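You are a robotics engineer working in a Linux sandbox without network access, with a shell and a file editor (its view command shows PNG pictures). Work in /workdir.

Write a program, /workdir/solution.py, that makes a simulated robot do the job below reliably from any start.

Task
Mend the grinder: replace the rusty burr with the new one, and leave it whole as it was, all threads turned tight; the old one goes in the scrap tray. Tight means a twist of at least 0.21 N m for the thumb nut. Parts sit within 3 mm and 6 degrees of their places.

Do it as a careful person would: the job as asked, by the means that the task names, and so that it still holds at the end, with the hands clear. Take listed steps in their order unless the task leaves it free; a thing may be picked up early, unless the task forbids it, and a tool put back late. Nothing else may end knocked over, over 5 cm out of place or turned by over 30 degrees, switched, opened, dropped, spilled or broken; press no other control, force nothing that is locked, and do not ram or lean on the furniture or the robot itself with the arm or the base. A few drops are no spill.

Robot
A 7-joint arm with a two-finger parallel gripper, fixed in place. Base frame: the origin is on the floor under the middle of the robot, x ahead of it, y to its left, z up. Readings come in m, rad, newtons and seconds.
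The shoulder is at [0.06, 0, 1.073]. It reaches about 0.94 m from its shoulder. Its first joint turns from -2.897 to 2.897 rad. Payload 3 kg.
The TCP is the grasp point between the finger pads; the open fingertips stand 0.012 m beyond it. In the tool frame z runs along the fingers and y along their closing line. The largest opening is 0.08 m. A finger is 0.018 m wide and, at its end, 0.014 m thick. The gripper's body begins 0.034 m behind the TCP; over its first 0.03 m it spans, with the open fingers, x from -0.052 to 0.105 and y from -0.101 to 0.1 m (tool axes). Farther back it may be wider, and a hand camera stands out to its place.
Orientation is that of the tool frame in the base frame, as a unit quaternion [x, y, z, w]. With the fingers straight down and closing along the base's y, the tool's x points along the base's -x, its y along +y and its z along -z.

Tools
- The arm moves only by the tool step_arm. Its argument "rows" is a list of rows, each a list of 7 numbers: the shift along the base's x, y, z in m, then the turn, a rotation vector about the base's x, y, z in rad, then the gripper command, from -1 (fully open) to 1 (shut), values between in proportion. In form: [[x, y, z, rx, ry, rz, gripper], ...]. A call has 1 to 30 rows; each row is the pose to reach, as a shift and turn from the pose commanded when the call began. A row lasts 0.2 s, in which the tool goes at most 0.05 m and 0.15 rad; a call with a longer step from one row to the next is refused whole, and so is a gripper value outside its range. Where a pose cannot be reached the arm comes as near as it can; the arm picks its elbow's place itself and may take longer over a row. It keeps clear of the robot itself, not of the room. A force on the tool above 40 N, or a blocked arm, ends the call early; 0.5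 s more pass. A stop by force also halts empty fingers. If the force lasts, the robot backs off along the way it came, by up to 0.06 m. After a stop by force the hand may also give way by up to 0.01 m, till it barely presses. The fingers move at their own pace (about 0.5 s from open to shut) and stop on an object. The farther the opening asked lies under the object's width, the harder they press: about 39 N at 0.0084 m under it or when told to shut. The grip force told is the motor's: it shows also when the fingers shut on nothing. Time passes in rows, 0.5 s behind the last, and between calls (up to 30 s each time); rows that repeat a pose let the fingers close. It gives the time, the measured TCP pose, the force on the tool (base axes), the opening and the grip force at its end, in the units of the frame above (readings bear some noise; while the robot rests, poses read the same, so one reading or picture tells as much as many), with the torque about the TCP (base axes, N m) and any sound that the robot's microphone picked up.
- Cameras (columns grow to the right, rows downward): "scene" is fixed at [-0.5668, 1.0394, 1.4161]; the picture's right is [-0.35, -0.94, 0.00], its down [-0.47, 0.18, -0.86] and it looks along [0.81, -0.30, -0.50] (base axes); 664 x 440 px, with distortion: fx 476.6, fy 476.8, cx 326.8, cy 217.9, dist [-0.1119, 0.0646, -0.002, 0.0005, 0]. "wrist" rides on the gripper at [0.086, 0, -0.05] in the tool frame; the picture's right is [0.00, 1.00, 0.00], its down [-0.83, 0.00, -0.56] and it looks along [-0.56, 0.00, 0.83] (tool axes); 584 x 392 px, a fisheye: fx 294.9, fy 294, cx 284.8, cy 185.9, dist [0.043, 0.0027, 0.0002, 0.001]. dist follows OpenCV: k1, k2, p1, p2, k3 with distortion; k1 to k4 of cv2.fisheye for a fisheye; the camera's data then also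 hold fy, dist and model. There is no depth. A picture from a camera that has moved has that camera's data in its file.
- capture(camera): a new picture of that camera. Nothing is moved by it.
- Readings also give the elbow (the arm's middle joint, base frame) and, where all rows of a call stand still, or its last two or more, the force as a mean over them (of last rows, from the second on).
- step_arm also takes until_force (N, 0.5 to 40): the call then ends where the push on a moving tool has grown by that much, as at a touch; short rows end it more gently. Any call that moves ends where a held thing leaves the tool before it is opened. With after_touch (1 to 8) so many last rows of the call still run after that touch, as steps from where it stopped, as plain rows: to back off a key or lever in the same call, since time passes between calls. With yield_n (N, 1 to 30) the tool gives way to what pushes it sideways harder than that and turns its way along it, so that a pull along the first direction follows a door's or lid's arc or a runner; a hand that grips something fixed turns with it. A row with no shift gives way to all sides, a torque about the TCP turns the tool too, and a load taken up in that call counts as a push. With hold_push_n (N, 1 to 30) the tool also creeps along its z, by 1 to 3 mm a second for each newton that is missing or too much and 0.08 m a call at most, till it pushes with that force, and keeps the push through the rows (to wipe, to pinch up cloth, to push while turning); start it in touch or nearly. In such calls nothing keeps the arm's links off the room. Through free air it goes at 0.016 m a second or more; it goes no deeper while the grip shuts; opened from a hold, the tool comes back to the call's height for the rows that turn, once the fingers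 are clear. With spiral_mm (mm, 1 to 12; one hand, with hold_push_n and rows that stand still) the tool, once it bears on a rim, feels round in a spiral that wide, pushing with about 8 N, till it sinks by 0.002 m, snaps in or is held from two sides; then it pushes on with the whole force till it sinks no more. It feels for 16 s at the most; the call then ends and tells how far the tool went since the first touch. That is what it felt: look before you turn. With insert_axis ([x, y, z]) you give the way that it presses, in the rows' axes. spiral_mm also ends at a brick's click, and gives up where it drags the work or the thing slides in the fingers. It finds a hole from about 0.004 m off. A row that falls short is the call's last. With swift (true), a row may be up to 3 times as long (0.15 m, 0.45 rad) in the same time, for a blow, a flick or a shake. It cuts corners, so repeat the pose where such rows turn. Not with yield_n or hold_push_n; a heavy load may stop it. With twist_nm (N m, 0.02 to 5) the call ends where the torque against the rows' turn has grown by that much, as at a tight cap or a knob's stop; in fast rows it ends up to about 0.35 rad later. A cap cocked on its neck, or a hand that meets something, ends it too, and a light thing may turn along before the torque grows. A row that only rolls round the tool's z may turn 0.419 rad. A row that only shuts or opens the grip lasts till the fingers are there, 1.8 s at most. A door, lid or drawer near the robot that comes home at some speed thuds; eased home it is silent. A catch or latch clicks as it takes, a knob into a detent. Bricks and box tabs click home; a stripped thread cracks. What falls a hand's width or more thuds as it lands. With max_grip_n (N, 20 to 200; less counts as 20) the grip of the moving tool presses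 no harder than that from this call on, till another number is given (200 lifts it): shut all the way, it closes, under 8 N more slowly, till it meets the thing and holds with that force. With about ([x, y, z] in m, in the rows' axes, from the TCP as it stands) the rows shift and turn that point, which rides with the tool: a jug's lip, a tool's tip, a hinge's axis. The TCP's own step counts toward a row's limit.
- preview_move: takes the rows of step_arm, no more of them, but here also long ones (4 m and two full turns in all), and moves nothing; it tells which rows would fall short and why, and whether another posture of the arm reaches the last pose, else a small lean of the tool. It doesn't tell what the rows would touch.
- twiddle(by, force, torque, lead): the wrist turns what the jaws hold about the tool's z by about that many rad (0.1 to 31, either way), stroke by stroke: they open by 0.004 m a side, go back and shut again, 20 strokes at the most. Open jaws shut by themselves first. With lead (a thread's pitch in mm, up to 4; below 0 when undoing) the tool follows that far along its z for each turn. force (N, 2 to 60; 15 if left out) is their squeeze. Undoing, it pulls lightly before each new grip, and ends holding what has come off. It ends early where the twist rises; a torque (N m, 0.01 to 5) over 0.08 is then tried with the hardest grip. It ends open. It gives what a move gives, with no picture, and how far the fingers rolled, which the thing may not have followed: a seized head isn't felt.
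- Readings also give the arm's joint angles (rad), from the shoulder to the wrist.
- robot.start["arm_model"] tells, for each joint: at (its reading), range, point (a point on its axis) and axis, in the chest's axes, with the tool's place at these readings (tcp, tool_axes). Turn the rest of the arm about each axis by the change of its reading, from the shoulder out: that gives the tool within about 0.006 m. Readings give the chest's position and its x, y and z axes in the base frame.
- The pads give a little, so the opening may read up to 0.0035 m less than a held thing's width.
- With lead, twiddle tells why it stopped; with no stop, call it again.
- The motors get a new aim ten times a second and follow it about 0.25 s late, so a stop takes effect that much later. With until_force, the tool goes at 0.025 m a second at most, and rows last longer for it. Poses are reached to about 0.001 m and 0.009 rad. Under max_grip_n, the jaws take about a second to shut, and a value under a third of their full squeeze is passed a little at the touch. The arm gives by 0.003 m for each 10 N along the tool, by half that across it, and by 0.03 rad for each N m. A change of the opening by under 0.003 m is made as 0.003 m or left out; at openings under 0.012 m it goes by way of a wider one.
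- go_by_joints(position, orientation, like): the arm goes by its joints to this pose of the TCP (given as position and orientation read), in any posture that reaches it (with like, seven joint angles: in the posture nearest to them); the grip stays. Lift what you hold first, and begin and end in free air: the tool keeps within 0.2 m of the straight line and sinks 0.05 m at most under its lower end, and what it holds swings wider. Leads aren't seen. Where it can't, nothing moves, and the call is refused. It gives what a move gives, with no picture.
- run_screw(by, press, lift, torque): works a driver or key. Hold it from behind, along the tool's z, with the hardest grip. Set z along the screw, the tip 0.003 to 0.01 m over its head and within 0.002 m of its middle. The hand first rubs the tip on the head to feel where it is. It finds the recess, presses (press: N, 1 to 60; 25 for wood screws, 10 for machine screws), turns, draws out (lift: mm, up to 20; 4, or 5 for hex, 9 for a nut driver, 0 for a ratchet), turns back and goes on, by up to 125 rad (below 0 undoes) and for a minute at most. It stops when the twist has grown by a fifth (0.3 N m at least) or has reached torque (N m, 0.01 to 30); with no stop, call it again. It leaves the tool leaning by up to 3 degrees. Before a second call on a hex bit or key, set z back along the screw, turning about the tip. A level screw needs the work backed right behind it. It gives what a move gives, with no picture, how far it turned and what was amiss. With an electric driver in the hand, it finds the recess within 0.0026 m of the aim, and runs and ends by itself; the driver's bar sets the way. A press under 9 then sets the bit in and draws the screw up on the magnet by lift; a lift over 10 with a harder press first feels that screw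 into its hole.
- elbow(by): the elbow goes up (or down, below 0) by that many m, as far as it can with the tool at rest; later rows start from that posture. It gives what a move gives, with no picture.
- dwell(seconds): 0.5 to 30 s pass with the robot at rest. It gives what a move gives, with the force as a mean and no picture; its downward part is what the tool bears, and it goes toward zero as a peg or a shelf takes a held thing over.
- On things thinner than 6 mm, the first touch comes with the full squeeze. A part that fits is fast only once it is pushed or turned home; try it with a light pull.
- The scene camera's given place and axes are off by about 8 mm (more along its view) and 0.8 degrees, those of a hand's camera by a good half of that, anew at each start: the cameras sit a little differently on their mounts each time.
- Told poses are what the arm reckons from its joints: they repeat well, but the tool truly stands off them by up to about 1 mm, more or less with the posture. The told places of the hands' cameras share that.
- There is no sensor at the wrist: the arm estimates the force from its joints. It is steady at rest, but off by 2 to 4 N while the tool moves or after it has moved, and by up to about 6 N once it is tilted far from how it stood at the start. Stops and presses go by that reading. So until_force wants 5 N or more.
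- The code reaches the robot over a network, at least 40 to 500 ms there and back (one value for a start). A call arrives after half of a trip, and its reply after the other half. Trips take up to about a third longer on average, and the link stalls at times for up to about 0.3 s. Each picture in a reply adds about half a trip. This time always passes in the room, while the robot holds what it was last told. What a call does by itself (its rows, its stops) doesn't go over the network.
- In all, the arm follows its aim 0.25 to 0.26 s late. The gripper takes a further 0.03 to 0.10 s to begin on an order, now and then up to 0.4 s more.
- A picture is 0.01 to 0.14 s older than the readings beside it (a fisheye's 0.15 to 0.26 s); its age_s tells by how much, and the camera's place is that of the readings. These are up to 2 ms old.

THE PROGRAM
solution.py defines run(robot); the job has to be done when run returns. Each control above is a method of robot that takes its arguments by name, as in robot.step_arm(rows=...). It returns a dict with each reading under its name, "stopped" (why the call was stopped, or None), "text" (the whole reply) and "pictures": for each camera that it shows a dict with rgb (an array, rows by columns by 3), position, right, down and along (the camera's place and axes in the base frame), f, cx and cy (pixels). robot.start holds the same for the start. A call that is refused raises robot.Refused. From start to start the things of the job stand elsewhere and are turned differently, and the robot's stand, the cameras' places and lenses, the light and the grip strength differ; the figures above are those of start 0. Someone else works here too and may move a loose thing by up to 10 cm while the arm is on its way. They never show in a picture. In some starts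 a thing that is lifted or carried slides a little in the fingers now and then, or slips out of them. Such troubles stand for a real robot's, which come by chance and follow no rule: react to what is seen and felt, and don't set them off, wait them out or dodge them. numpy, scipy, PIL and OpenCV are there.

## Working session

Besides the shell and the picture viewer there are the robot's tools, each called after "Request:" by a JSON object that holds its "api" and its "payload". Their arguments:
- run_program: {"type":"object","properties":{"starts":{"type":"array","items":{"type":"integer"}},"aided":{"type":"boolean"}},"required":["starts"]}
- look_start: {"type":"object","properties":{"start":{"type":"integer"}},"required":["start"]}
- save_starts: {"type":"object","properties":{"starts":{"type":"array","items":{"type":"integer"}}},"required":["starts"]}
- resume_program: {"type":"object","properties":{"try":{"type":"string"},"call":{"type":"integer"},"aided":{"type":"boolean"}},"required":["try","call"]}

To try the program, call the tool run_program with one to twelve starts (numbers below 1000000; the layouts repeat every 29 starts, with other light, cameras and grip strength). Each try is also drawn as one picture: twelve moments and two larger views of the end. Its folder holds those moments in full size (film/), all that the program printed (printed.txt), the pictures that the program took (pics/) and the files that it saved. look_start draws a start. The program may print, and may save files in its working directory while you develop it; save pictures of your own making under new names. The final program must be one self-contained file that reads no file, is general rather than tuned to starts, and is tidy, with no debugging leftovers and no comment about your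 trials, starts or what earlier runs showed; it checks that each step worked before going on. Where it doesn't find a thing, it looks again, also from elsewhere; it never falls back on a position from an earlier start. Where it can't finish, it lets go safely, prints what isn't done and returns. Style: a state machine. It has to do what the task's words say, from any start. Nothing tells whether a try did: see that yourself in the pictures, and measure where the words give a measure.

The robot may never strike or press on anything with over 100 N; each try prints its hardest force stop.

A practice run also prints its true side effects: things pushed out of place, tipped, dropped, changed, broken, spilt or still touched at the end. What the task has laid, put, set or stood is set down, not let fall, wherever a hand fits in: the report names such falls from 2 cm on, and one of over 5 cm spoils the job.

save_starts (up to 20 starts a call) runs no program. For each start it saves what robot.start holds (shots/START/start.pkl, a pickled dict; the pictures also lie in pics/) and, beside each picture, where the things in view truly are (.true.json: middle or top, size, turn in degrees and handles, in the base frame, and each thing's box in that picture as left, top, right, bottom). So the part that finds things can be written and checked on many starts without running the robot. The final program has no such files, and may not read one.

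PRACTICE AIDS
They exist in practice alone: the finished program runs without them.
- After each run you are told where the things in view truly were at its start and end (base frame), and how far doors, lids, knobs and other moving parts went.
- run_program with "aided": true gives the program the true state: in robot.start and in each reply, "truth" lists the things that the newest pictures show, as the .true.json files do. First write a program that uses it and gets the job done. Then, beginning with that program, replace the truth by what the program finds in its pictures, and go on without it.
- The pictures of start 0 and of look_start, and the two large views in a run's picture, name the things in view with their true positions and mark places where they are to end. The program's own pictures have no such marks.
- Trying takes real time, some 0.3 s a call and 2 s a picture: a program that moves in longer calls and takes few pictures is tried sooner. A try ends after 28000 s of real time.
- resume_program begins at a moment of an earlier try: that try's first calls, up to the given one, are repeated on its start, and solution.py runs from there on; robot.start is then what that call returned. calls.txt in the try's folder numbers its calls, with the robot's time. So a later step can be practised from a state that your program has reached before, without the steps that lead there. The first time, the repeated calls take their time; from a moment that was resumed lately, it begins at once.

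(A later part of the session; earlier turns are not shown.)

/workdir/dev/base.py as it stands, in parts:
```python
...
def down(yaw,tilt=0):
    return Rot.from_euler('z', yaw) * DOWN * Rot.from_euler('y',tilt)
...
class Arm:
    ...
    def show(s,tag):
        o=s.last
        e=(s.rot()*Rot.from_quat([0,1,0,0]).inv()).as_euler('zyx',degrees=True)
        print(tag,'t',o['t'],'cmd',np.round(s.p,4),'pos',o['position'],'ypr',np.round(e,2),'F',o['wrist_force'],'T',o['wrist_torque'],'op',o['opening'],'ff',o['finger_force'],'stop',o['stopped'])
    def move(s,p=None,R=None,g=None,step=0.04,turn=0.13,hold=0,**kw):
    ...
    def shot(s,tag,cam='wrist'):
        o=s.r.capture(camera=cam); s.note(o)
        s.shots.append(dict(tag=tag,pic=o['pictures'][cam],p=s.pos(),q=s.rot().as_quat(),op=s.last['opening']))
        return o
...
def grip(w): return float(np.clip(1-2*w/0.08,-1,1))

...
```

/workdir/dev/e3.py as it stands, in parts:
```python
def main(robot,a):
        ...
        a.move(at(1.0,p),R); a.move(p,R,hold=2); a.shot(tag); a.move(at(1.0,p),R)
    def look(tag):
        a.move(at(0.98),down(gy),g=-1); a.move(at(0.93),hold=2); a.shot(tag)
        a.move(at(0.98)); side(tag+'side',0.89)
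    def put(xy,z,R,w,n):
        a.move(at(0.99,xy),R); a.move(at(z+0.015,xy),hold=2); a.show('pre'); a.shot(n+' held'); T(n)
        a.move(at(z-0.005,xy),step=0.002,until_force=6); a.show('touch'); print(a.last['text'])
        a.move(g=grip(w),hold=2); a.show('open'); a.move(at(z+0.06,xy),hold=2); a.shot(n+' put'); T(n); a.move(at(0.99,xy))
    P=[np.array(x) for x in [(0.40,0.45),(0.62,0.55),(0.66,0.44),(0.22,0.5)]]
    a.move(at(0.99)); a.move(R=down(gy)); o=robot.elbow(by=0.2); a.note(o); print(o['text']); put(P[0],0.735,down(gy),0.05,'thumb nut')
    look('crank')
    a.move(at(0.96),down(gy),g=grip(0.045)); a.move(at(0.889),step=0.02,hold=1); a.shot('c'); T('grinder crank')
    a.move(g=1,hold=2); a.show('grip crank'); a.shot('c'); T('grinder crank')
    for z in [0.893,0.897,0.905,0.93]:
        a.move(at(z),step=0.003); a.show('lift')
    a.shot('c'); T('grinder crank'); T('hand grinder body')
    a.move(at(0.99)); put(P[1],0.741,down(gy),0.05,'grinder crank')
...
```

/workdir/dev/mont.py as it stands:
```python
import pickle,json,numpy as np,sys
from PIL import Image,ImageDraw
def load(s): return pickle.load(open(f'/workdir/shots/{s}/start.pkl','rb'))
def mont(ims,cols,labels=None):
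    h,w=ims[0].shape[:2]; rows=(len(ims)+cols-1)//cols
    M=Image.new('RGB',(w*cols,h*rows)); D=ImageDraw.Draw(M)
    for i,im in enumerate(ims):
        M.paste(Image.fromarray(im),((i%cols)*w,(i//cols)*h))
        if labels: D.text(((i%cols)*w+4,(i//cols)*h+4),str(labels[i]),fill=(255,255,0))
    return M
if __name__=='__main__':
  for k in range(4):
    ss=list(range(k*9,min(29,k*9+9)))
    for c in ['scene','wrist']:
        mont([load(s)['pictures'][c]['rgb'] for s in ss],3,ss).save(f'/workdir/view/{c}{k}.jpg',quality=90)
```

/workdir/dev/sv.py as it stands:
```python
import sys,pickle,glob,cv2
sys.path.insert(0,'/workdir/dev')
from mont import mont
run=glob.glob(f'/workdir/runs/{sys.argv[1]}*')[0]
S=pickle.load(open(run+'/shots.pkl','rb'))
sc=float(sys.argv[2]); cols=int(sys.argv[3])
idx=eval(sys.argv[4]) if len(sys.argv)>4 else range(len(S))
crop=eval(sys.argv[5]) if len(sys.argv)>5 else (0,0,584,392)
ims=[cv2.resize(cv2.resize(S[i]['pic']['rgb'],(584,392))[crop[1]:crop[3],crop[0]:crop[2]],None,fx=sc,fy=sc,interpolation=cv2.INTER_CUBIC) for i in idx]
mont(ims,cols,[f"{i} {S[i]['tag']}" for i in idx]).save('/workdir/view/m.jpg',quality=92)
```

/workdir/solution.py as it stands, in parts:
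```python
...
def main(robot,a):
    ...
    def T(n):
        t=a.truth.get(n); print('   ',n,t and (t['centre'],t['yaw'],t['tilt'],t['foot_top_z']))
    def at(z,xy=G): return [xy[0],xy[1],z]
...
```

```bash
cd /workdir; sed -i 's/(0.40,0.45)/(0.36,0.42)/' dev/e3.py; sed -i "s/; print(a.last\['text'\])//" dev/e3.py; cat dev/base.py dev/e3.py > solution.py
```

```text
(no output)
```

Request:
{"api": "resume_program", "payload": {"try": "004_start17", "call": 23, "aided": true}}

```text
start 17: the program ran to its end; ended at 352 s after 73 calls; force stops 0; side effects: none; picture: runs/007_start17/film.png
truly, at the start (base frame, m): hand grinder body middle [0.305, 0.615, 0.81], turned -31.0 degrees; new burr middle [0.521, 0.561, 0.743], turned -139.0 degrees; ring burr middle [0.305, 0.615, 0.82], turned -31.0 degrees; bean hopper middle [0.305, 0.615, 0.852], turned -31.0 degrees; grinder crank middle [0.342, 0.593, 0.895], turned -31.0 degrees; thumb nut middle [0.305, 0.615, 0.898], turned -31.0 degrees; rusty burr middle [0.305, 0.615, 0.819], turned -31.0 degrees; mill scrap top [0.224, 0.783, 0.724], turned -54.0 degrees
truly, at the end (base frame, m): hand grinder body middle [0.305, 0.615, 0.81], turned -31.0 degrees; new burr middle [0.521, 0.561, 0.743], turned -139.0 degrees; ring burr middle [0.305, 0.615, 0.82], turned -31.0 degrees; bean hopper middle [0.659, 0.439, 0.752], turned -31.0 degrees; grinder crank middle [0.657, 0.528, 0.747], turned -31.0 degrees; thumb nut middle [0.359, 0.42, 0.729], turned -136.0 degrees; rusty burr middle [0.305, 0.615, 0.819], turned -31.0 degrees; mill scrap top [0.224, 0.783, 0.724], turned -54.0 degrees; scrap tray middle [0.224, 0.783, 0.734], turned -54.0 degrees; grinder parts board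 middle [0.583, 0.481, 0.73], turned -60.0 degrees
, 0.0] T [-0.11, 0.01, 0.06] op 0.0218 ff 44.0 stop stopped in row 10: the force on the tool changed by as much as was asked; the commanded pose now lies on the row's line, as far along as the tool got
open t 293.7 cmd [0.621  0.5501 0.7419] pos [0.6211, 0.5502, 0.7421] ypr [-31.21  -0.19  -0.17] F [-1.1, 0.7, 0.6] T [-0.05, -0.05, 0.05] op 0.0499 ff 0.0 stop None
    grinder crank ([0.657, 0.528, 0.747], -31.0, 0, [0.728, 0.766])
at hopper t 316.4 cmd [0.305 0.615 0.876] pos [0.3044, 0.615, 0.8765] ypr [-30.85   0.14  -0.08] F [-0.2, -0.4, 2.0] T [-0.05, 0.05, -0.03] op 0.036 ff 0.1 stop None
grip hopper t 317.9 cmd [0.305 0.615 0.876] pos [0.3044, 0.6149, 0.8767] ypr [-3.085e+01  1.100e-01  3.000e-02] F [0.0, -0.5, 2.2] T [-0.06, 0.03, -0.05] op 0.0216 ff 44.4 stop None
    bean hopper ([0.305, 0.615, 0.852], -31.0, 0, [0.828, 0.876])
lift t 319.5 cmd [0.305 0.615 0.88 ] pos [0.3044, 0.6145, 0.8798] ypr [-3.085e+01  1.100e-01  3.000e-02] F [-0.2, -0.3, -0.8] T [0.03, 0.06, 0.06] op 0.0216 ff 44.0 stop None
lift t 320.6 cmd [0.305 0.615 0.885] pos [0.3043, 0.6148, 0.8848] ypr [-30.85   0.14  -0.08] F [0.1, 0.0, -1.7] T [-0.06, 0.08, 0.01] op 0.0216 ff 44.1 stop None
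lift t 322.2 cmd [0.305 0.615 0.9  ] pos [0.3043, 0.6151, 0.901] ypr [-3.085e+01  1.100e-01  3.000e-02] F [-0.2, -0.1, -2.9] T [-0.01, 0.12, -0.08] op 0.0216 ff 43.6 stop None
lift t 324.5 cmd [0.305 0.615 0.93 ] pos [0.3042, 0.6146, 0.9305] ypr [-3.085e+01  1.100e-01  3.000e-02] F [-0.6, 1.1, -3.3] T [-0.21, 0.04, 0.06] op 0.0216 ff 43.8 stop None
    bean hopper ([0.305, 0.614, 0.966], -31.0, 0, [0.942, 0.99])
    hand grinder body ([0.305, 0.615, 0.81], -31.0, 0, [0.72, 0.9])
    ring burr ([0.305, 0.615, 0.82], -31.0, 0, [0.804, 0.836])
pre t 330.9 cmd [0.66  0.44  0.791] pos [0.6593, 0.4398, 0.7912] ypr [-30.85   0.    -0.  ] F [0.3, 0.8, -1.1] T [-0.17, 0.08, 0.03] op 0.0216 ff 44.0 stop None
    bean hopper ([0.659, 0.439, 0.764], -31.0, 0, [0.74, 0.788])
touch t 334.1 cmd [0.6594 0.4397 0.7792] pos [0.6594, 0.4397, 0.7792] ypr [-30.85   0.    -0.  ] F [-0.8, 0.3, 1.5] T [-0.18, 0.07, 0.13] op 0.0216 ff 44.5 stop stopped in row 10: the force on the tool changed by as much as was asked; the commanded pose now lies on the row's line, as far along as the tool got
open t 335.6 cmd [0.6594 0.4397 0.7792] pos [0.6593, 0.4397, 0.7791] ypr [-30.85   0.    -0.  ] F [-0.2, 0.6, 1.1] T [-0.19, 0.09, 0.13] op 0.0396 ff 0.1 stop None
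    bean hopper ([0.659, 0.439, 0.752], -31.0, 0, [0.728, 0.776])
```

```bash
cd /workdir; head -40 runs/007*/printed.txt | cut -c1-170; python3 dev/sv.py 007 1.7 4 "range(16)" "(140,60,430,350)" 2>/dev/null || python3 dev/sv.py 007 1.7 4 "range(15)" "(140,60,430,350)"; python3 -c "
import pickle
print([(i,s['tag']) for i,s in enumerate(pickle.load(open('runs/007_start17/shots.pkl','rb')))])"
```

```text
t: 244.3
position: [0.3048, 0.6144, 0.9898]
orientation: [0.265, 0.964, 0.002, 0.0]
wrist_force: [-0.3, -0.5, 0.3]
wrist_torque: [0.02, 0.1, -0.06]
opening: 0.0269
finger_force: 43.9
joint angles: [1.028, 0.422, 0.187, 1.71, -0.087, 1.014, 1.78]
elbow: [0.1522, 0.1819, 1.328]
out of reach, approached as far as the arm can: row 1
chest position: [0.0001, 0.0, 1.0729]
chest axes: [[1.0, 0.0, 0.0], [0.0, 1.0, 0.0], [0.0, 0.0, 1.0]]
pre t 248.8 cmd [0.36 0.42 0.75] pos [0.3599, 0.4199, 0.7496] ypr [-30.74  -0.06   0.22] F [-0.1, -0.5, 1.6] T [0.02, 0.11, -0.01] op 0.0269 ff 43.5 stop None
    thumb nut ([0.359, 0.42, 0.744], -136.0, 0, [0.735, 0.753])
touch t 252.2 cmd [0.3595 0.4199 0.7346] pos [0.3595, 0.4199, 0.7346] ypr [-30.74   0.08   0.14] F [-0.6, -1.1, 0.0] T [0.04, 0.1, 0.11] op 0.0269 ff 43.6 stop stopped in
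open t 253.7 cmd [0.3595 0.4199 0.7346] pos [0.3595, 0.4199, 0.7346] ypr [-30.74   0.08   0.14] F [-0.5, -1.1, 0.6] T [0.04, 0.1, 0.11] op 0.0499 ff 0.1 stop None
    thumb nut ([0.359, 0.42, 0.729], -136.0, 0, [0.72, 0.738])
    grinder crank ([0.343, 0.593, 0.892], -31.0, 6, [0.868, 0.917])
grip crank t 275.8 cmd [0.305 0.615 0.889] pos [0.306, 0.6148, 0.8892] ypr [-30.85  -0.08  -0.14] F [-0.2, -0.4, 1.4] T [0.02, 0.1, 0.03] op 0.0218 ff 44.1 stop None
    grinder crank ([0.343, 0.593, 0.892], -31.0, 5, [0.868, 0.917])
lift t 277.3 cmd [0.305 0.615 0.893] pos [0.3056, 0.6148, 0.8926] ypr [-30.85  -0.08  -0.14] F [0.2, 0.1, -0.8] T [-0.08, 0.17, -0.05] op 0.0218 ff 44.0 stop None
lift t 278.5 cmd [0.305 0.615 0.897] pos [0.3057, 0.6148, 0.8969] ypr [-3.085e+01 -1.100e-01 -3.000e-02] F [-0.8, -0.6, -0.3] T [0.05, 0.07, -0.05] op 0.0218 ff 43.8 stop
lift t 279.8 cmd [0.305 0.615 0.905] pos [0.3052, 0.6146, 0.9044] ypr [-30.85  -0.08  -0.14] F [0.1, 0.0, -0.3] T [-0.02, 0.16, -0.03] op 0.0218 ff 44.2 stop None
lift t 282.4 cmd [0.305 0.615 0.93 ] pos [0.305, 0.6144, 0.9296] ypr [-30.85  -0.08  -0.14] F [0.6, 1.0, -1.9] T [-0.19, 0.2, 0.05] op 0.0218 ff 44.0 stop None
    grinder crank ([0.342, 0.592, 0.933], -31.0, 6, [0.909, 0.957])
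    hand grinder body ([0.305, 0.615, 0.81], -31.0, 0, [0.72, 0.9])
pre t 288.9 cmd [0.62  0.55  0.756] pos [0.6203, 0.5493, 0.7557] ypr [-31.21  -0.19  -0.17] F [1.0, -0.4, -0.5] T [0.09, 0.14, 0.1] op 0.0218 ff 44.0 stop None
    grinder crank ([0.657, 0.527, 0.759], -31.0, 5, [0.735, 0.783])
touch t 292.1 cmd [0.621  0.5501 0.7419] pos [0.621, 0.5501, 0.7419] ypr [-31.21  -0.19  -0.17] F [-0.8, 0.7, 0.0] T [-0.11, 0.01, 0.06] op 0.0218 ff 44.0 stop stopped in
open t 293.7 cmd [0.621  0.5501 0.7419] pos [0.6211, 0.5502, 0.7421] ypr [-31.21  -0.19  -0.17] F [-1.1, 0.7, 0.6] T [-0.05, -0.05, 0.05] op 0.0499 ff 0.0 stop None
    grinder crank ([0.657, 0.528, 0.747], -31.0, 0, [0.728, 0.766])
at hopper t 316.4 cmd [0.305 0.615 0.876] pos [0.3044, 0.615, 0.8765] ypr [-30.85   0.14  -0.08] F [-0.2, -0.4, 2.0] T [-0.05, 0.05, -0.03] op 0.036 ff 0.1 stop None
grip hopper t 317.9 cmd [0.305 0.615 0.876] pos [0.3044, 0.6149, 0.8767] ypr [-3.085e+01  1.100e-01  3.000e-02] F [0.0, -0.5, 2.2] T [-0.06, 0.03, -0.05] op 0.0216 ff 44.
    bean hopper ([0.305, 0.615, 0.852], -31.0, 0, [0.828, 0.876])
lift t 319.5 cmd [0.305 0.615 0.88 ] pos [0.3044, 0.6145, 0.8798] ypr [-3.085e+01  1.100e-01  3.000e-02] F [-0.2, -0.3, -0.8] T [0.03, 0.06, 0.06] op 0.0216 ff 44.0 stop 
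lift t 320.6 cmd [0.305 0.615 0.885] pos [0.3043, 0.6148, 0.8848] ypr [-30.85   0.14  -0.08] F [0.1, 0.0, -1.7] T [-0.06, 0.08, 0.01] op 0.0216 ff 44.1 stop None
lift t 322.2 cmd [0.305 0.615 0.9  ] pos [0.3043, 0.6151, 0.901] ypr [-3.085e+01  1.100e-01  3.000e-02] F [-0.2, -0.1, -2.9] T [-0.01, 0.12, -0.08] op 0.0216 ff 43.6 stop
lift t 324.5 cmd [0.305 0.615 0.93 ] pos [0.3042, 0.6146, 0.9305] ypr [-3.085e+01  1.100e-01  3.000e-02] F [-0.6, 1.1, -3.3] T [-0.21, 0.04, 0.06] op 0.0216 ff 43.8 stop 
    bean hopper ([0.305, 0.614, 0.966], -31.0, 0, [0.942, 0.99])
    hand grinder body ([0.305, 0.615, 0.81], -31.0, 0, [0.72, 0.9])
[(0, 'thumb nut held'), (1, 'thumb nut put'), (2, 'crank'), (3, 'crankside'), (4, 'c'), (5, 'c'), (6, 'c'), (7, 'grinder crank held'), (8, 'grinder crank put'), (9, 'hopper'), (10, 'hopperside'), (11, 'h'), (12, 'h'), (13, 'bean hopper held'), (14, 'bean hopper put'), (15, 'ring'), (16, 'ringside')]
```

View /workdir/view/m.jpg

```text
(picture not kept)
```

```bash
cd /workdir; tail -1 runs/007*/calls.txt; cat > dev/e4.py <<'E'
def main(robot,a):
    G=np.array([0.305,0.615]); gy=np.radians(-31)
    def az(xy): return np.arctan2(xy[1],xy[0]-0.06)
    def T(n):
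        t=a.truth.get(n); print('   ',n,t and (t['centre'],t['yaw'],t['tilt'],t['foot_top_z']))
    def at(z,xy=G): return [xy[0],xy[1],z]
    def side(tag,xy,z,d,yaw,t=-0.6):
        R=down(yaw,t)
        ax=R.apply([-0.56,0,0.83]); c=np.array([xy[0],xy[1],z])-ax*d
        p=c-R.apply([0.086,0,-0.05])
        a.move(at(1.0,p),R); a.move(p,R,hold=2); a.shot(tag); a.move(at(1.0,p),R)
    def put(xy,z,R,w,n):
        a.move(at(0.97,xy),R); a.move(at(z+0.015,xy),hold=2); a.show('pre'); a.shot(n+' held'); T(n)
        a.move(at(z-0.005,xy),step=0.002,until_force=6); a.show('touch'); print(a.last['joint angles'])
        a.move(g=grip(w),hold=2); a.show('open'); a.move(at(z+0.06,xy),hold=2); a.shot(n+' put'); T(n); a.move(at(0.97,xy))
    tl=np.radians(48)
    for n,w,P,zt in [('ring burr',0.07,(0.22,0.47),0.72),('rusty burr',0.05,(0.11,0.58),0.72)]:
        a.move(at(0.97),down(az(G)+2.7,tl),g=grip(w)); a.move(at(0.92),hold=2); a.shot('over')
        a.move(at(0.86),step=0.02,hold=2); a.shot('over')
        a.move(at(0.826),step=0.005,until_force=8); a.show('at'); print(a.last['joint angles']); a.shot('at'); a.shot('sc','scene')
        a.move(g=1,hold=2); a.show('grip'); a.shot('grip'); T(n)
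        for z in [0.83,0.85,0.88,0.94]:
            a.move(at(z),step=0.005); a.show('lift')
        a.shot('up'); T(n); T('hand grinder body')
        put(P,zt+0.022,down(az(P)+2.7,tl),w,n)
    side('rusty',P,0.735,0.12,az(P),-0.35)
    side('shaft',G,0.86,0.13,gy+1.57,-0.7)
    side('shaft',G,0.88,0.10,gy+1.57+0.4,-0.7)
    side('new',(0.521,0.561),0.745,0.11,0.9,-0.35)
E
cat dev/base.py dev/e4.py > solution.py
```

```text
96 351.5 s step_arm
```

Request:
{"api": "resume_program", "payload": {"try": "007_start17", "call": 96, "aided": true}}

```text
start 17: the program crashed; ended at 358 s after 5 calls; force stops 1, the hardest at 48 N; side effects: mill hopper is still touched; picture: runs/008_start17/film.png
truly, at the start (base frame, m): hand grinder body middle [0.305, 0.615, 0.81], turned -31.0 degrees; new burr middle [0.521, 0.561, 0.743], turned -139.0 degrees; ring burr middle [0.305, 0.615, 0.82], turned -31.0 degrees; bean hopper middle [0.305, 0.615, 0.852], turned -31.0 degrees; grinder crank middle [0.342, 0.593, 0.895], turned -31.0 degrees; thumb nut middle [0.305, 0.615, 0.898], turned -31.0 degrees; rusty burr middle [0.305, 0.615, 0.819], turned -31.0 degrees; mill scrap top [0.224, 0.783, 0.724], turned -54.0 degrees
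truly, at the end (base frame, m): hand grinder body middle [0.305, 0.615, 0.81], turned -31.0 degrees; new burr middle [0.521, 0.561, 0.743], turned -139.0 degrees; ring burr middle [0.305, 0.615, 0.82], turned -31.0 degrees; bean hopper middle [0.305, 0.616, 0.852], turned -31.0 degrees; grinder crank middle [0.614, 0.55, 0.747], turned -34.0 degrees; thumb nut middle [0.359, 0.42, 0.729], turned -136.0 degrees; rusty burr middle [0.305, 0.615, 0.819], turned -31.0 degrees; mill scrap top [0.224, 0.783, 0.724], turned -54.0 degrees; scrap tray middle [0.224, 0.783, 0.734], turned -54.0 degrees; grinder parts board middle [0.583, 0.481, 0.73], turned -60.0 degrees
STOP t 358.2 cmd [0.3045 0.6153 0.8878] pos [0.3045, 0.6153, 0.8878] ypr [-125.29  -33.52   38.19] F [0.7, -3.6, 3.8] T [0.05, -0.35, 0.32] op 0.0701 ff 0.4 stop stopped in row 5: the force on the tool passed its limit at 48 N (the readings are from after the stop); the commanded pose is now the measured one
Traceback (most recent call last):
  File "solution.py", line 64, in run
    try: main(robot,a)
         ~~~~^^^^^^^^^
  File "solution.py", line 84, in main
    a.move(at(0.86),step=0.02,hold=2); a.shot('over')
    ~~~~~~^^^^^^^^^^^^^^^^^^^^^^^^^^^
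  File "solution.py", line 47, in move
    if not kw: s.show('STOP'); raise RuntimeError(o['text'])
                               ^^^^^^^^^^^^^^^^^^^^^^^^^^^^^
RuntimeError: t: 358.2
position: [0.3045, 0.6153, 0.8878]
orientation: [0.847, 0.332, 0.386, -0.153]
wrist_force: [0.7, -3.6, 3.8]
wrist_torque: [0.05, -0.35, 0.32]
opening: 0.0701
finger_force: 0.4
joint angles: [1.061, 0.489, 0.124, 1.986, -1.967, 0.386, -0.904]
elbow: [0.1588, 0.197, 1.314]
joints allow a turn about the tool's z of: [3.665, -4.189]
chest position: [0.0001, -0.0001, 1.0729]
chest axes: [[1.0, 0.0, 0.0], [0.0, 1.0, 0.0001], [0.0, -0.0001, 1.0]]
stops so far: 1, the hardest at 48 N
stopped in row 5: the force on the tool passed its limit at 48 N (the readings are from after the stop); the commanded pose is now the measured one
```

```bash
cd /workdir; paste runs/007*/calls.txt runs/008*/calls.txt | sed -n '20,104p' | awk '{print $1,$2,$6,$4,$8}' | tr '\n' ';'
```

```text
20 180.9 180.9 capture capture;21 213.8 213.8 twiddle twiddle;22 214.1 214.1 capture capture;23 232.0 232.0 twiddle twiddle;24 233.2 233.2 step_arm step_arm;25 238.3 238.3 step_arm step_arm;26 243.2 243.2 step_arm step_arm;27 244.3 244.3 elbow elbow;28 246.4 246.4 step_arm step_arm;29 248.8 248.8 step_arm step_arm;30 249.0 249.0 capture capture;31 252.2 252.2 step_arm step_arm;32 253.7 253.7 step_arm step_arm;33 255.3 255.3 step_arm step_arm;34 255.5 255.5 capture capture;35 257.4 257.4 step_arm step_arm;36 259.3 259.3 step_arm step_arm;37 260.9 260.9 step_arm step_arm;38 261.1 261.1 capture capture;39 262.4 262.4 step_arm step_arm;40 265.7 265.7 step_arm step_arm;41 267.3 267.3 step_arm step_arm;42 267.5 267.5 capture capture;43 268.8 268.8 step_arm step_arm;44 272.1 272.1 step_arm step_arm;45 273.9 273.9 step_arm step_arm;46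 274.1 274.1 capture capture;47 275.8 275.8 step_arm step_arm;48 276.1 276.1 capture capture;49 277.3 277.3 step_arm step_arm;50 278.5 278.5 step_arm step_arm;51 279.8 279.8 step_arm step_arm;52 282.4 282.4 step_arm step_arm;53 282.6 282.6 capture capture;54 283.9 283.9 step_arm step_arm;55 286.6 286.6 step_arm step_arm;56 288.9 287.4 step_arm step_arm;57 289.1 287.7 capture capture;58 292.1 290.8 step_arm step_arm;59 293.7 292.3 step_arm step_arm;60 295.2 293.8 step_arm step_arm;61 295.5 294.1 capture capture;62 297.3 295.4 step_arm step_arm;63 300.6 298.3 step_arm step_arm;64 302.9 299.8 step_arm step_arm;65 303.2 300.1 capture capture;66 304.4 301.4 step_arm step_arm;67 307.8 304.7 step_arm step_arm;68 309.3 306.3 step_arm step_arm;69 309.6 306.5 capture capture;70 311.0 307.8 step_arm step_arm;71 314.4 311.1 step_arm step_arm;72 316.4 313.1 step_arm step_arm;73 317.9 314.6 step_arm step_arm;74 318.2 314.9 capture capture;75 319.5 316.1 step_arm step_arm;76 320.6 317.3 step_arm step_arm;77 322.2 318.9 step_arm step_arm;78 324.5 321.2 step_arm step_arm;79 325.7 322.4 step_arm step_arm;80 325.9 322.6 capture capture;81 328.8 325.5 step_arm step_arm;82 330.9 327.6 step_arm step_arm;83 331.2 327.9 capture capture;84 334.1 330.9 step_arm step_arm;85 335.6 332.5 step_arm step_arm;86 337.2 334.0 step_arm step_arm;87 337.4 334.3 capture capture;88 339.1 336.0 step_arm step_arm;89 341.8 338.7 step_arm step_arm;90 343.4 340.3 step_arm step_arm;91 343.6 340.5 capture capture;92 344.9 341.8 step_arm step_arm;93 348.4 345.1 step_arm step_arm;94 350.0 346.7 step_arm step_arm;95 350.3 346.9 capture capture;96 351.5 348.2 step_arm step_arm;97 353.4  step_arm ;98 354.3  step_arm ;99 355.9  step_arm ;100 356.1  capture ;101 358.2  step_arm ;
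```

View /workdir/runs/008_start17/film.png

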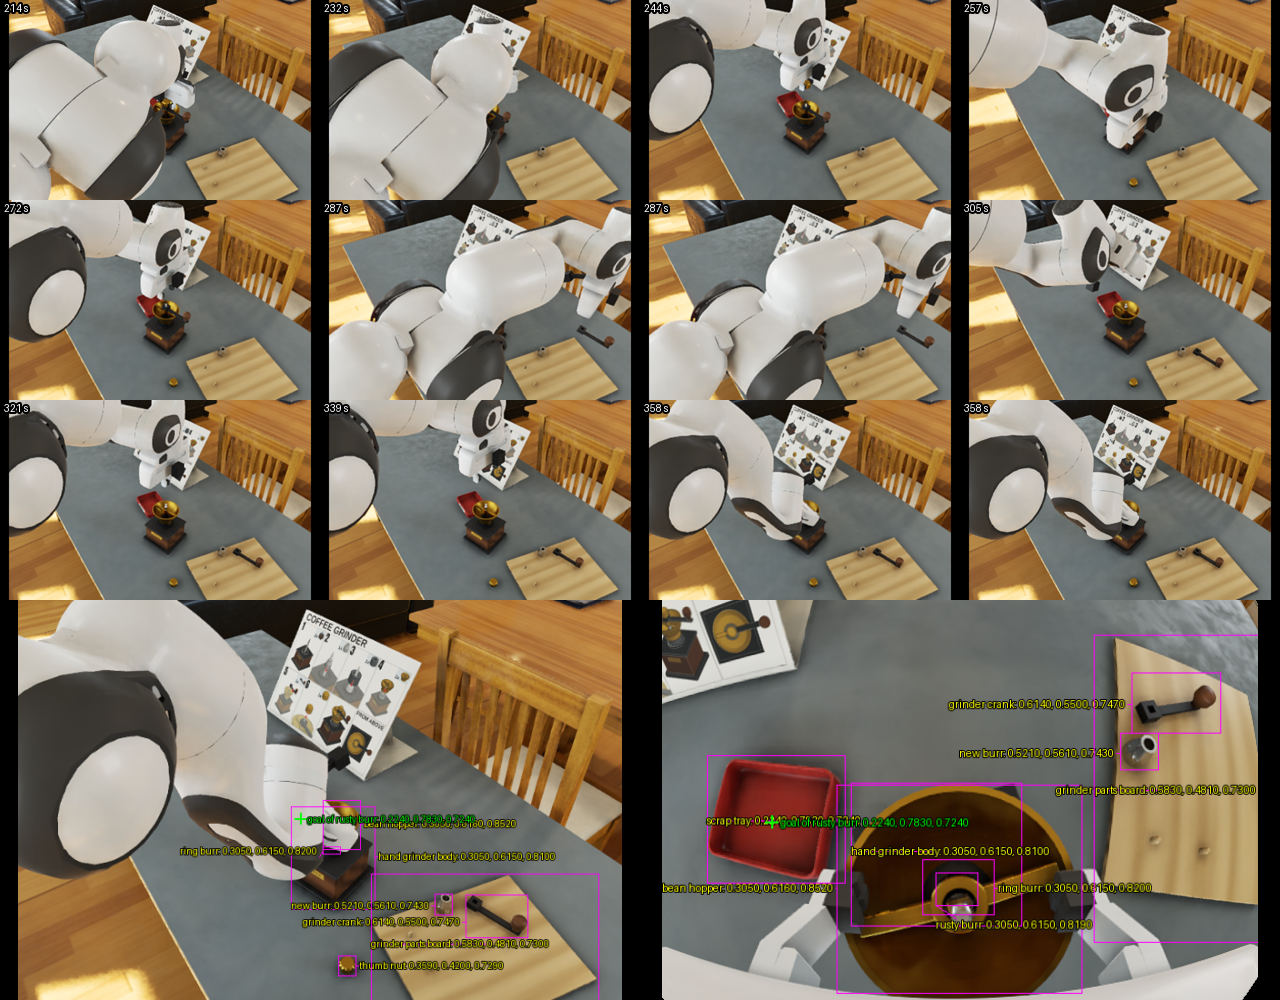

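```bash
cd /workdir; (cat dev/base.py; sed -e 's/def main(/def main3(/' -e "/^    look(/d" -e 's/a.shot([^)]*)/0/g' dev/e3.py; sed 's/^def main(robot,a):/def main(robot,a):\n    main3(robot,a)/' dev/e4.py) > solution.py
```

```text
(no output)
```

Request:
{"api": "resume_program", "payload": {"try": "004_start17", "call": 23, "aided": true}}

```text
start 17: the program ran to its end; ended at 405 s after 101 calls; force stops 0; side effects: none; picture: runs/009_start17/film.png
truly, at the start (base frame, m): hand grinder body middle [0.305, 0.615, 0.81], turned -31.0 degrees; new burr middle [0.521, 0.561, 0.743], turned -139.0 degrees; ring burr middle [0.305, 0.615, 0.82], turned -31.0 degrees; bean hopper middle [0.305, 0.615, 0.852], turned -31.0 degrees; grinder crank middle [0.342, 0.593, 0.895], turned -31.0 degrees; thumb nut middle [0.305, 0.615, 0.898], turned -31.0 degrees; rusty burr middle [0.305, 0.615, 0.819], turned -31.0 degrees; mill scrap top [0.224, 0.783, 0.724], turned -54.0 degrees
truly, at the end (base frame, m): hand grinder body middle [0.305, 0.615, 0.81], turned -31.0 degrees; new burr middle [0.521, 0.561, 0.743], turned -139.0 degrees; bean hopper middle [0.659, 0.44, 0.752], turned -31.0 degrees; grinder crank middle [0.657, 0.527, 0.747], turned -31.0 degrees; thumb nut middle [0.359, 0.42, 0.729], turned -136.0 degrees; mill scrap top [0.224, 0.783, 0.724], turned -54.0 degrees; grinder parts board middle [0.583, 0.481, 0.73], turned -60.0 degrees
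43.9 stop stopped in row 10: the force on the tool changed by as much as was asked; the commanded pose now lies on the row's line, as far along as the tool got
[0.922, 0.578, 0.346, 2.389, -2.485, 0.759, -0.367]
open t 342.1 cmd [0.2202 0.4704 0.7421] pos [0.2202, 0.4704, 0.7421] ypr [-123.16  -31.12   38.53] F [1.0, -1.8, -0.6] T [0.08, -0.25, 0.21] op 0.0703 ff 0.1 stop None
    ring burr ([0.22, 0.47, 0.736], -29.0, 0, [0.72, 0.752])
at t 354.1 cmd [0.305 0.615 0.826] pos [0.3046, 0.614, 0.8265] ypr [-125.6   -32.91   37.28] F [1.9, -1.3, -1.2] T [0.01, -0.16, 0.13] op 0.0504 ff 0.1 stop None
[0.906, 0.637, 0.3, 1.946, -2.114, 0.487, -0.836]
grip t 356.4 cmd [0.305 0.615 0.826] pos [0.3045, 0.6141, 0.8264] ypr [-125.53  -32.92   37.33] F [2.0, -1.7, -1.5] T [0.0, -0.19, 0.17] op 0.0283 ff 43.9 stop None
    rusty burr ([0.305, 0.615, 0.819], -30.0, 0, [0.804, 0.834])
lift t 357.7 cmd [0.305 0.615 0.83 ] pos [0.3047, 0.614, 0.8298] ypr [-125.43  -32.88   37.35] F [1.4, -3.1, -2.9] T [0.16, -0.18, 0.36] op 0.0283 ff 43.4 stop None
lift t 359.4 cmd [0.305 0.615 0.85 ] pos [0.3046, 0.6145, 0.8499] ypr [-125.43  -32.88   37.35] F [1.6, -2.9, -3.4] T [0.26, -0.21, 0.26] op 0.0283 ff 43.9 stop None
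lift t 361.6 cmd [0.305 0.615 0.88 ] pos [0.3048, 0.6146, 0.88] ypr [-125.43  -32.88   37.35] F [0.5, -1.9, -3.7] T [0.1, -0.3, 0.08] op 0.0283 ff 44.2 stop None
lift t 364.7 cmd [0.305 0.615 0.94 ] pos [0.3045, 0.6141, 0.9402] ypr [-125.53  -32.92   37.33] F [0.9, -3.2, -2.4] T [0.15, -0.26, 0.28] op 0.0283 ff 44.2 stop None
    rusty burr ([0.305, 0.615, 0.933], -30.0, 0, [0.918, 0.948])
    hand grinder body ([0.305, 0.615, 0.81], -31.0, 0, [0.72, 0.9])
pre t 369.4 cmd [0.11  0.58  0.757] pos [0.1094, 0.5791, 0.7565] ypr [-111.25  -21.92   43.71] F [0.4, -1.8, -3.0] T [0.09, -0.19, 0.05] op 0.0283 ff 44.0 stop None
    rusty burr ([0.11, 0.58, 0.749], -14.0, 0, [0.734, 0.765])
touch t 372.6 cmd [0.1097 0.5797 0.7421] pos [0.1097, 0.5797, 0.7421] ypr [-111.25  -21.92   43.71] F [-0.1, -2.3, -1.0] T [0.03, -0.15, 0.05] op 0.0283 ff 43.8 stop stopped in row 11: the force on the tool changed by as much as was asked; the commanded pose now lies on the row's line, as far along as the tool got
[1.056, 0.733, 0.445, 2.135, -2.402, 0.707, -0.599]
open t 374.2 cmd [0.1097 0.5797 0.7421] pos [0.1097, 0.5797, 0.7421] ypr [-111.25  -21.92   43.71] F [0.2, -2.2, -1.7] T [0.04, -0.13, 0.05] op 0.0502 ff 0.1 stop None
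    rusty burr ([0.11, 0.58, 0.735], -14.0, 0, [0.72, 0.75])
```

```bash
cd /workdir; python3 -c "
import pickle
print([(i,s['tag']) for i,s in enumerate(pickle.load(open('runs/009_start17/shots.pkl','rb')))])"; python3 dev/sv.py 009 1.7 4 "[0,1,4,5,7,8,9,12,13,15,16,19]" "(140,90,430,380)"; cp view/m.jpg view/m2.jpg;  python3 dev/sv.py 009 3.5 4 "[17,18,16,19]" "(220,40,350,320)"
```

```text
[(0, 'over'), (1, 'over'), (2, 'at'), (3, 'sc'), (4, 'grip'), (5, 'up'), (6, 'ring burr held'), (7, 'ring burr put'), (8, 'over'), (9, 'over'), (10, 'at'), (11, 'sc'), (12, 'grip'), (13, 'up'), (14, 'rusty burr held'), (15, 'rusty burr put'), (16, 'rusty'), (17, 'shaft'), (18, 'shaft'), (19, 'new')]
```

View /workdir/view/m2.jpg

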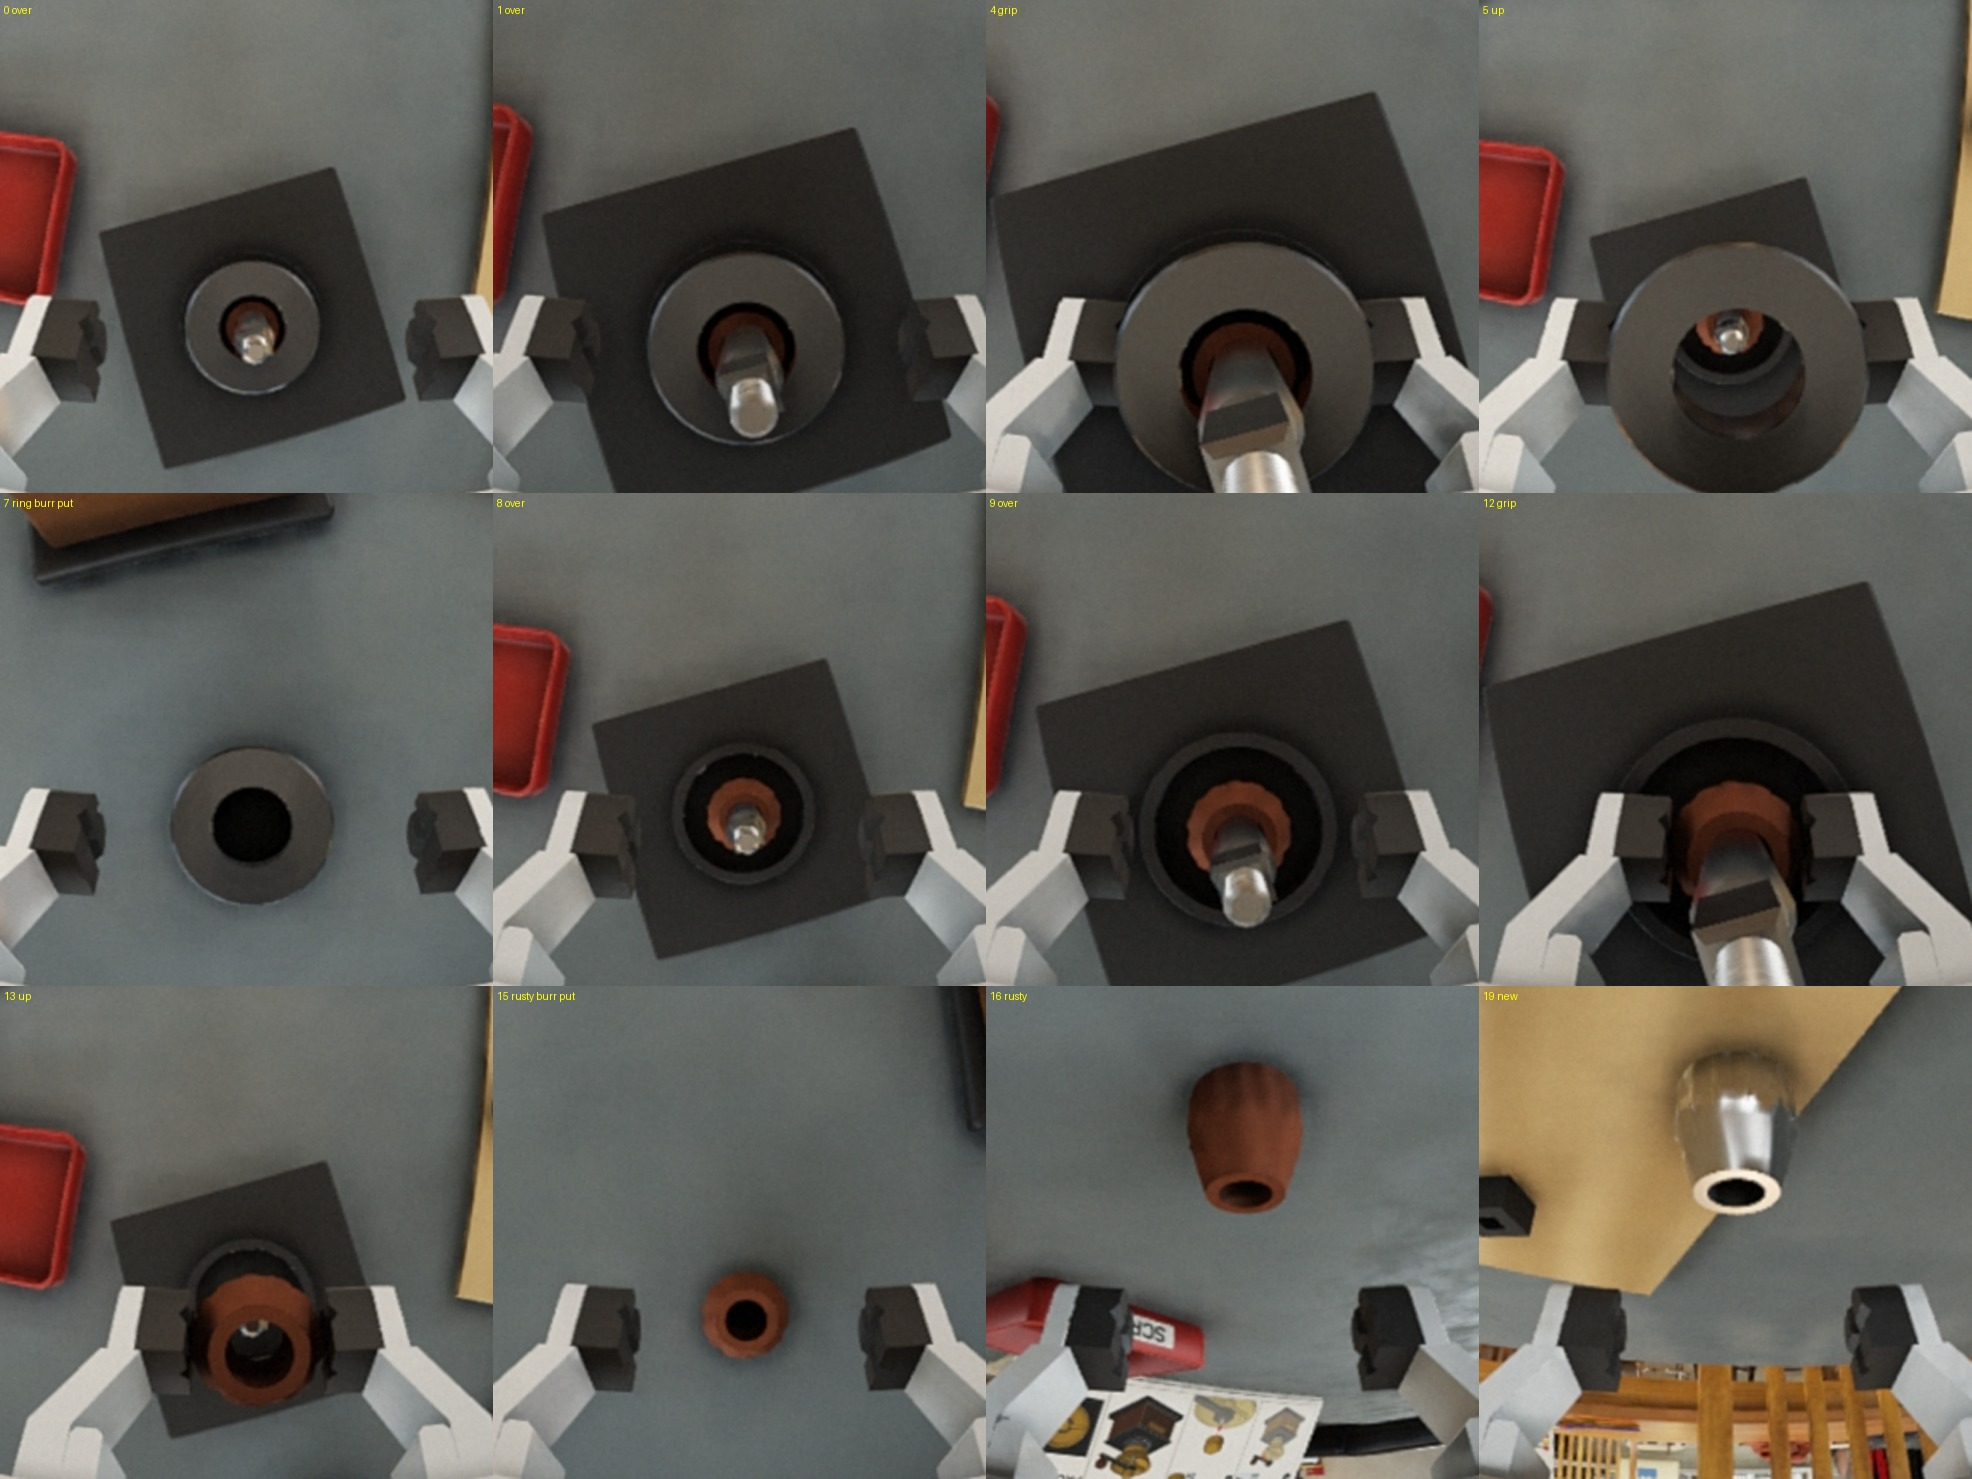

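View /workdir/view/m.jpg

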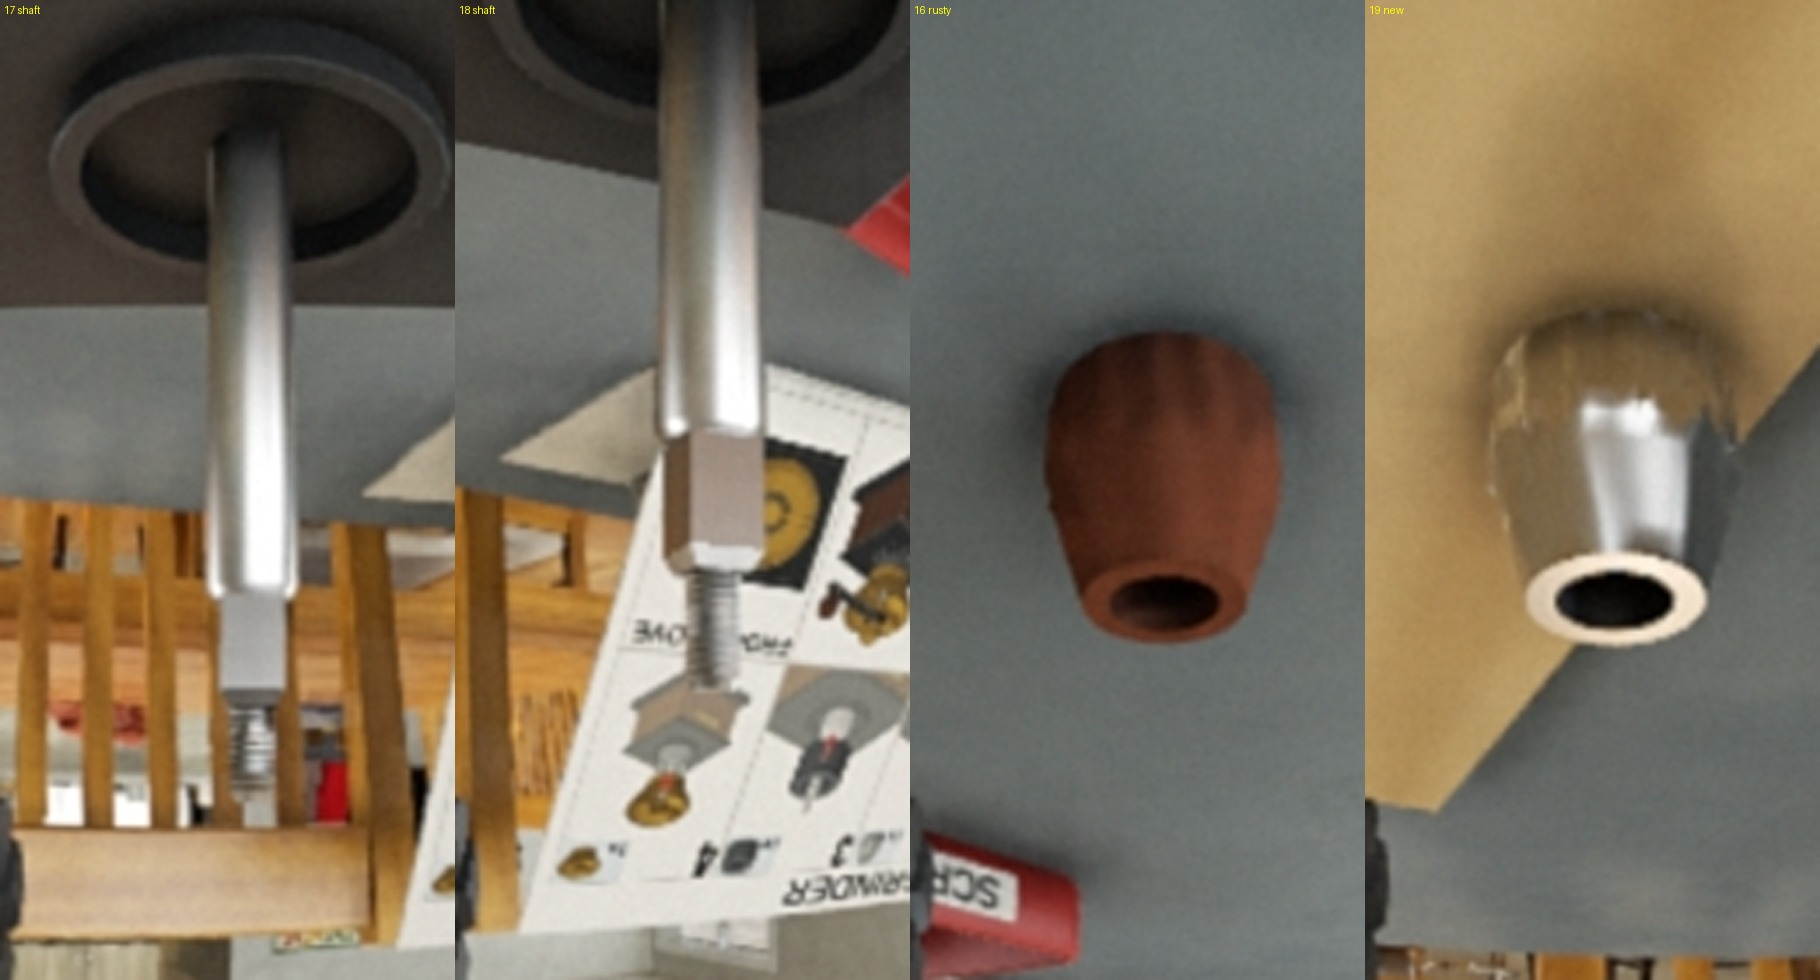

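```bash
cd /workdir
cat > dev/e5.py <<'E'
def main(robot,a):
    G=np.array(a.truth['thumb nut']['centre']); gy=np.radians(a.truth['thumb nut']['yaw'])
    def az(xy): return np.arctan2(xy[1],xy[0]-0.06)
    def pol(r,t,z): return np.array([0.06+r*np.cos(t),r*np.sin(t),z])
    def shot(t): a.shot(t); a.shots[-1]['truth']=dict(a.truth)
    A=az(G); r=min(0.76,np.hypot(G[0]-0.06,G[1]))
    for d in [-0.55,-0.1,0.35]:
        a.move(pol(0.58,A+d,1.06),down(A+d,0.3),hold=1); shot('survey')
    G=np.array(a.truth['thumb nut']['centre']); A=az(G); r=min(0.76,np.hypot(G[0]-0.06,G[1]))
    a.move(pol(r-0.03,A,1.02),down(A-1.0),hold=2); shot('cal')
    for y in [-1.0,0.6,2.2]:
        a.move(pol(r,A,0.945),down(A+y),hold=2); shot('cal'); print(a.last['joint angles'])
    a.move(pol(r,A,0.96),down(A+2.7,0.84),hold=2); shot('cal')
    a.move(pol(r-0.06,A,1.0),down(A+2.7,0.84),hold=2); shot('cal')
    B=np.array(a.truth['new burr']['centre']); A=az(B)
    a.move([B[0],B[1],0.96],down(A+2.7,0.84),hold=2); shot('burr')
    a.move([B[0],B[1],0.94],down(A+1.0,0.0),hold=2); shot('burr')
E
cat dev/base.py dev/e5.py > solution.py
```

```text
(no output)
```

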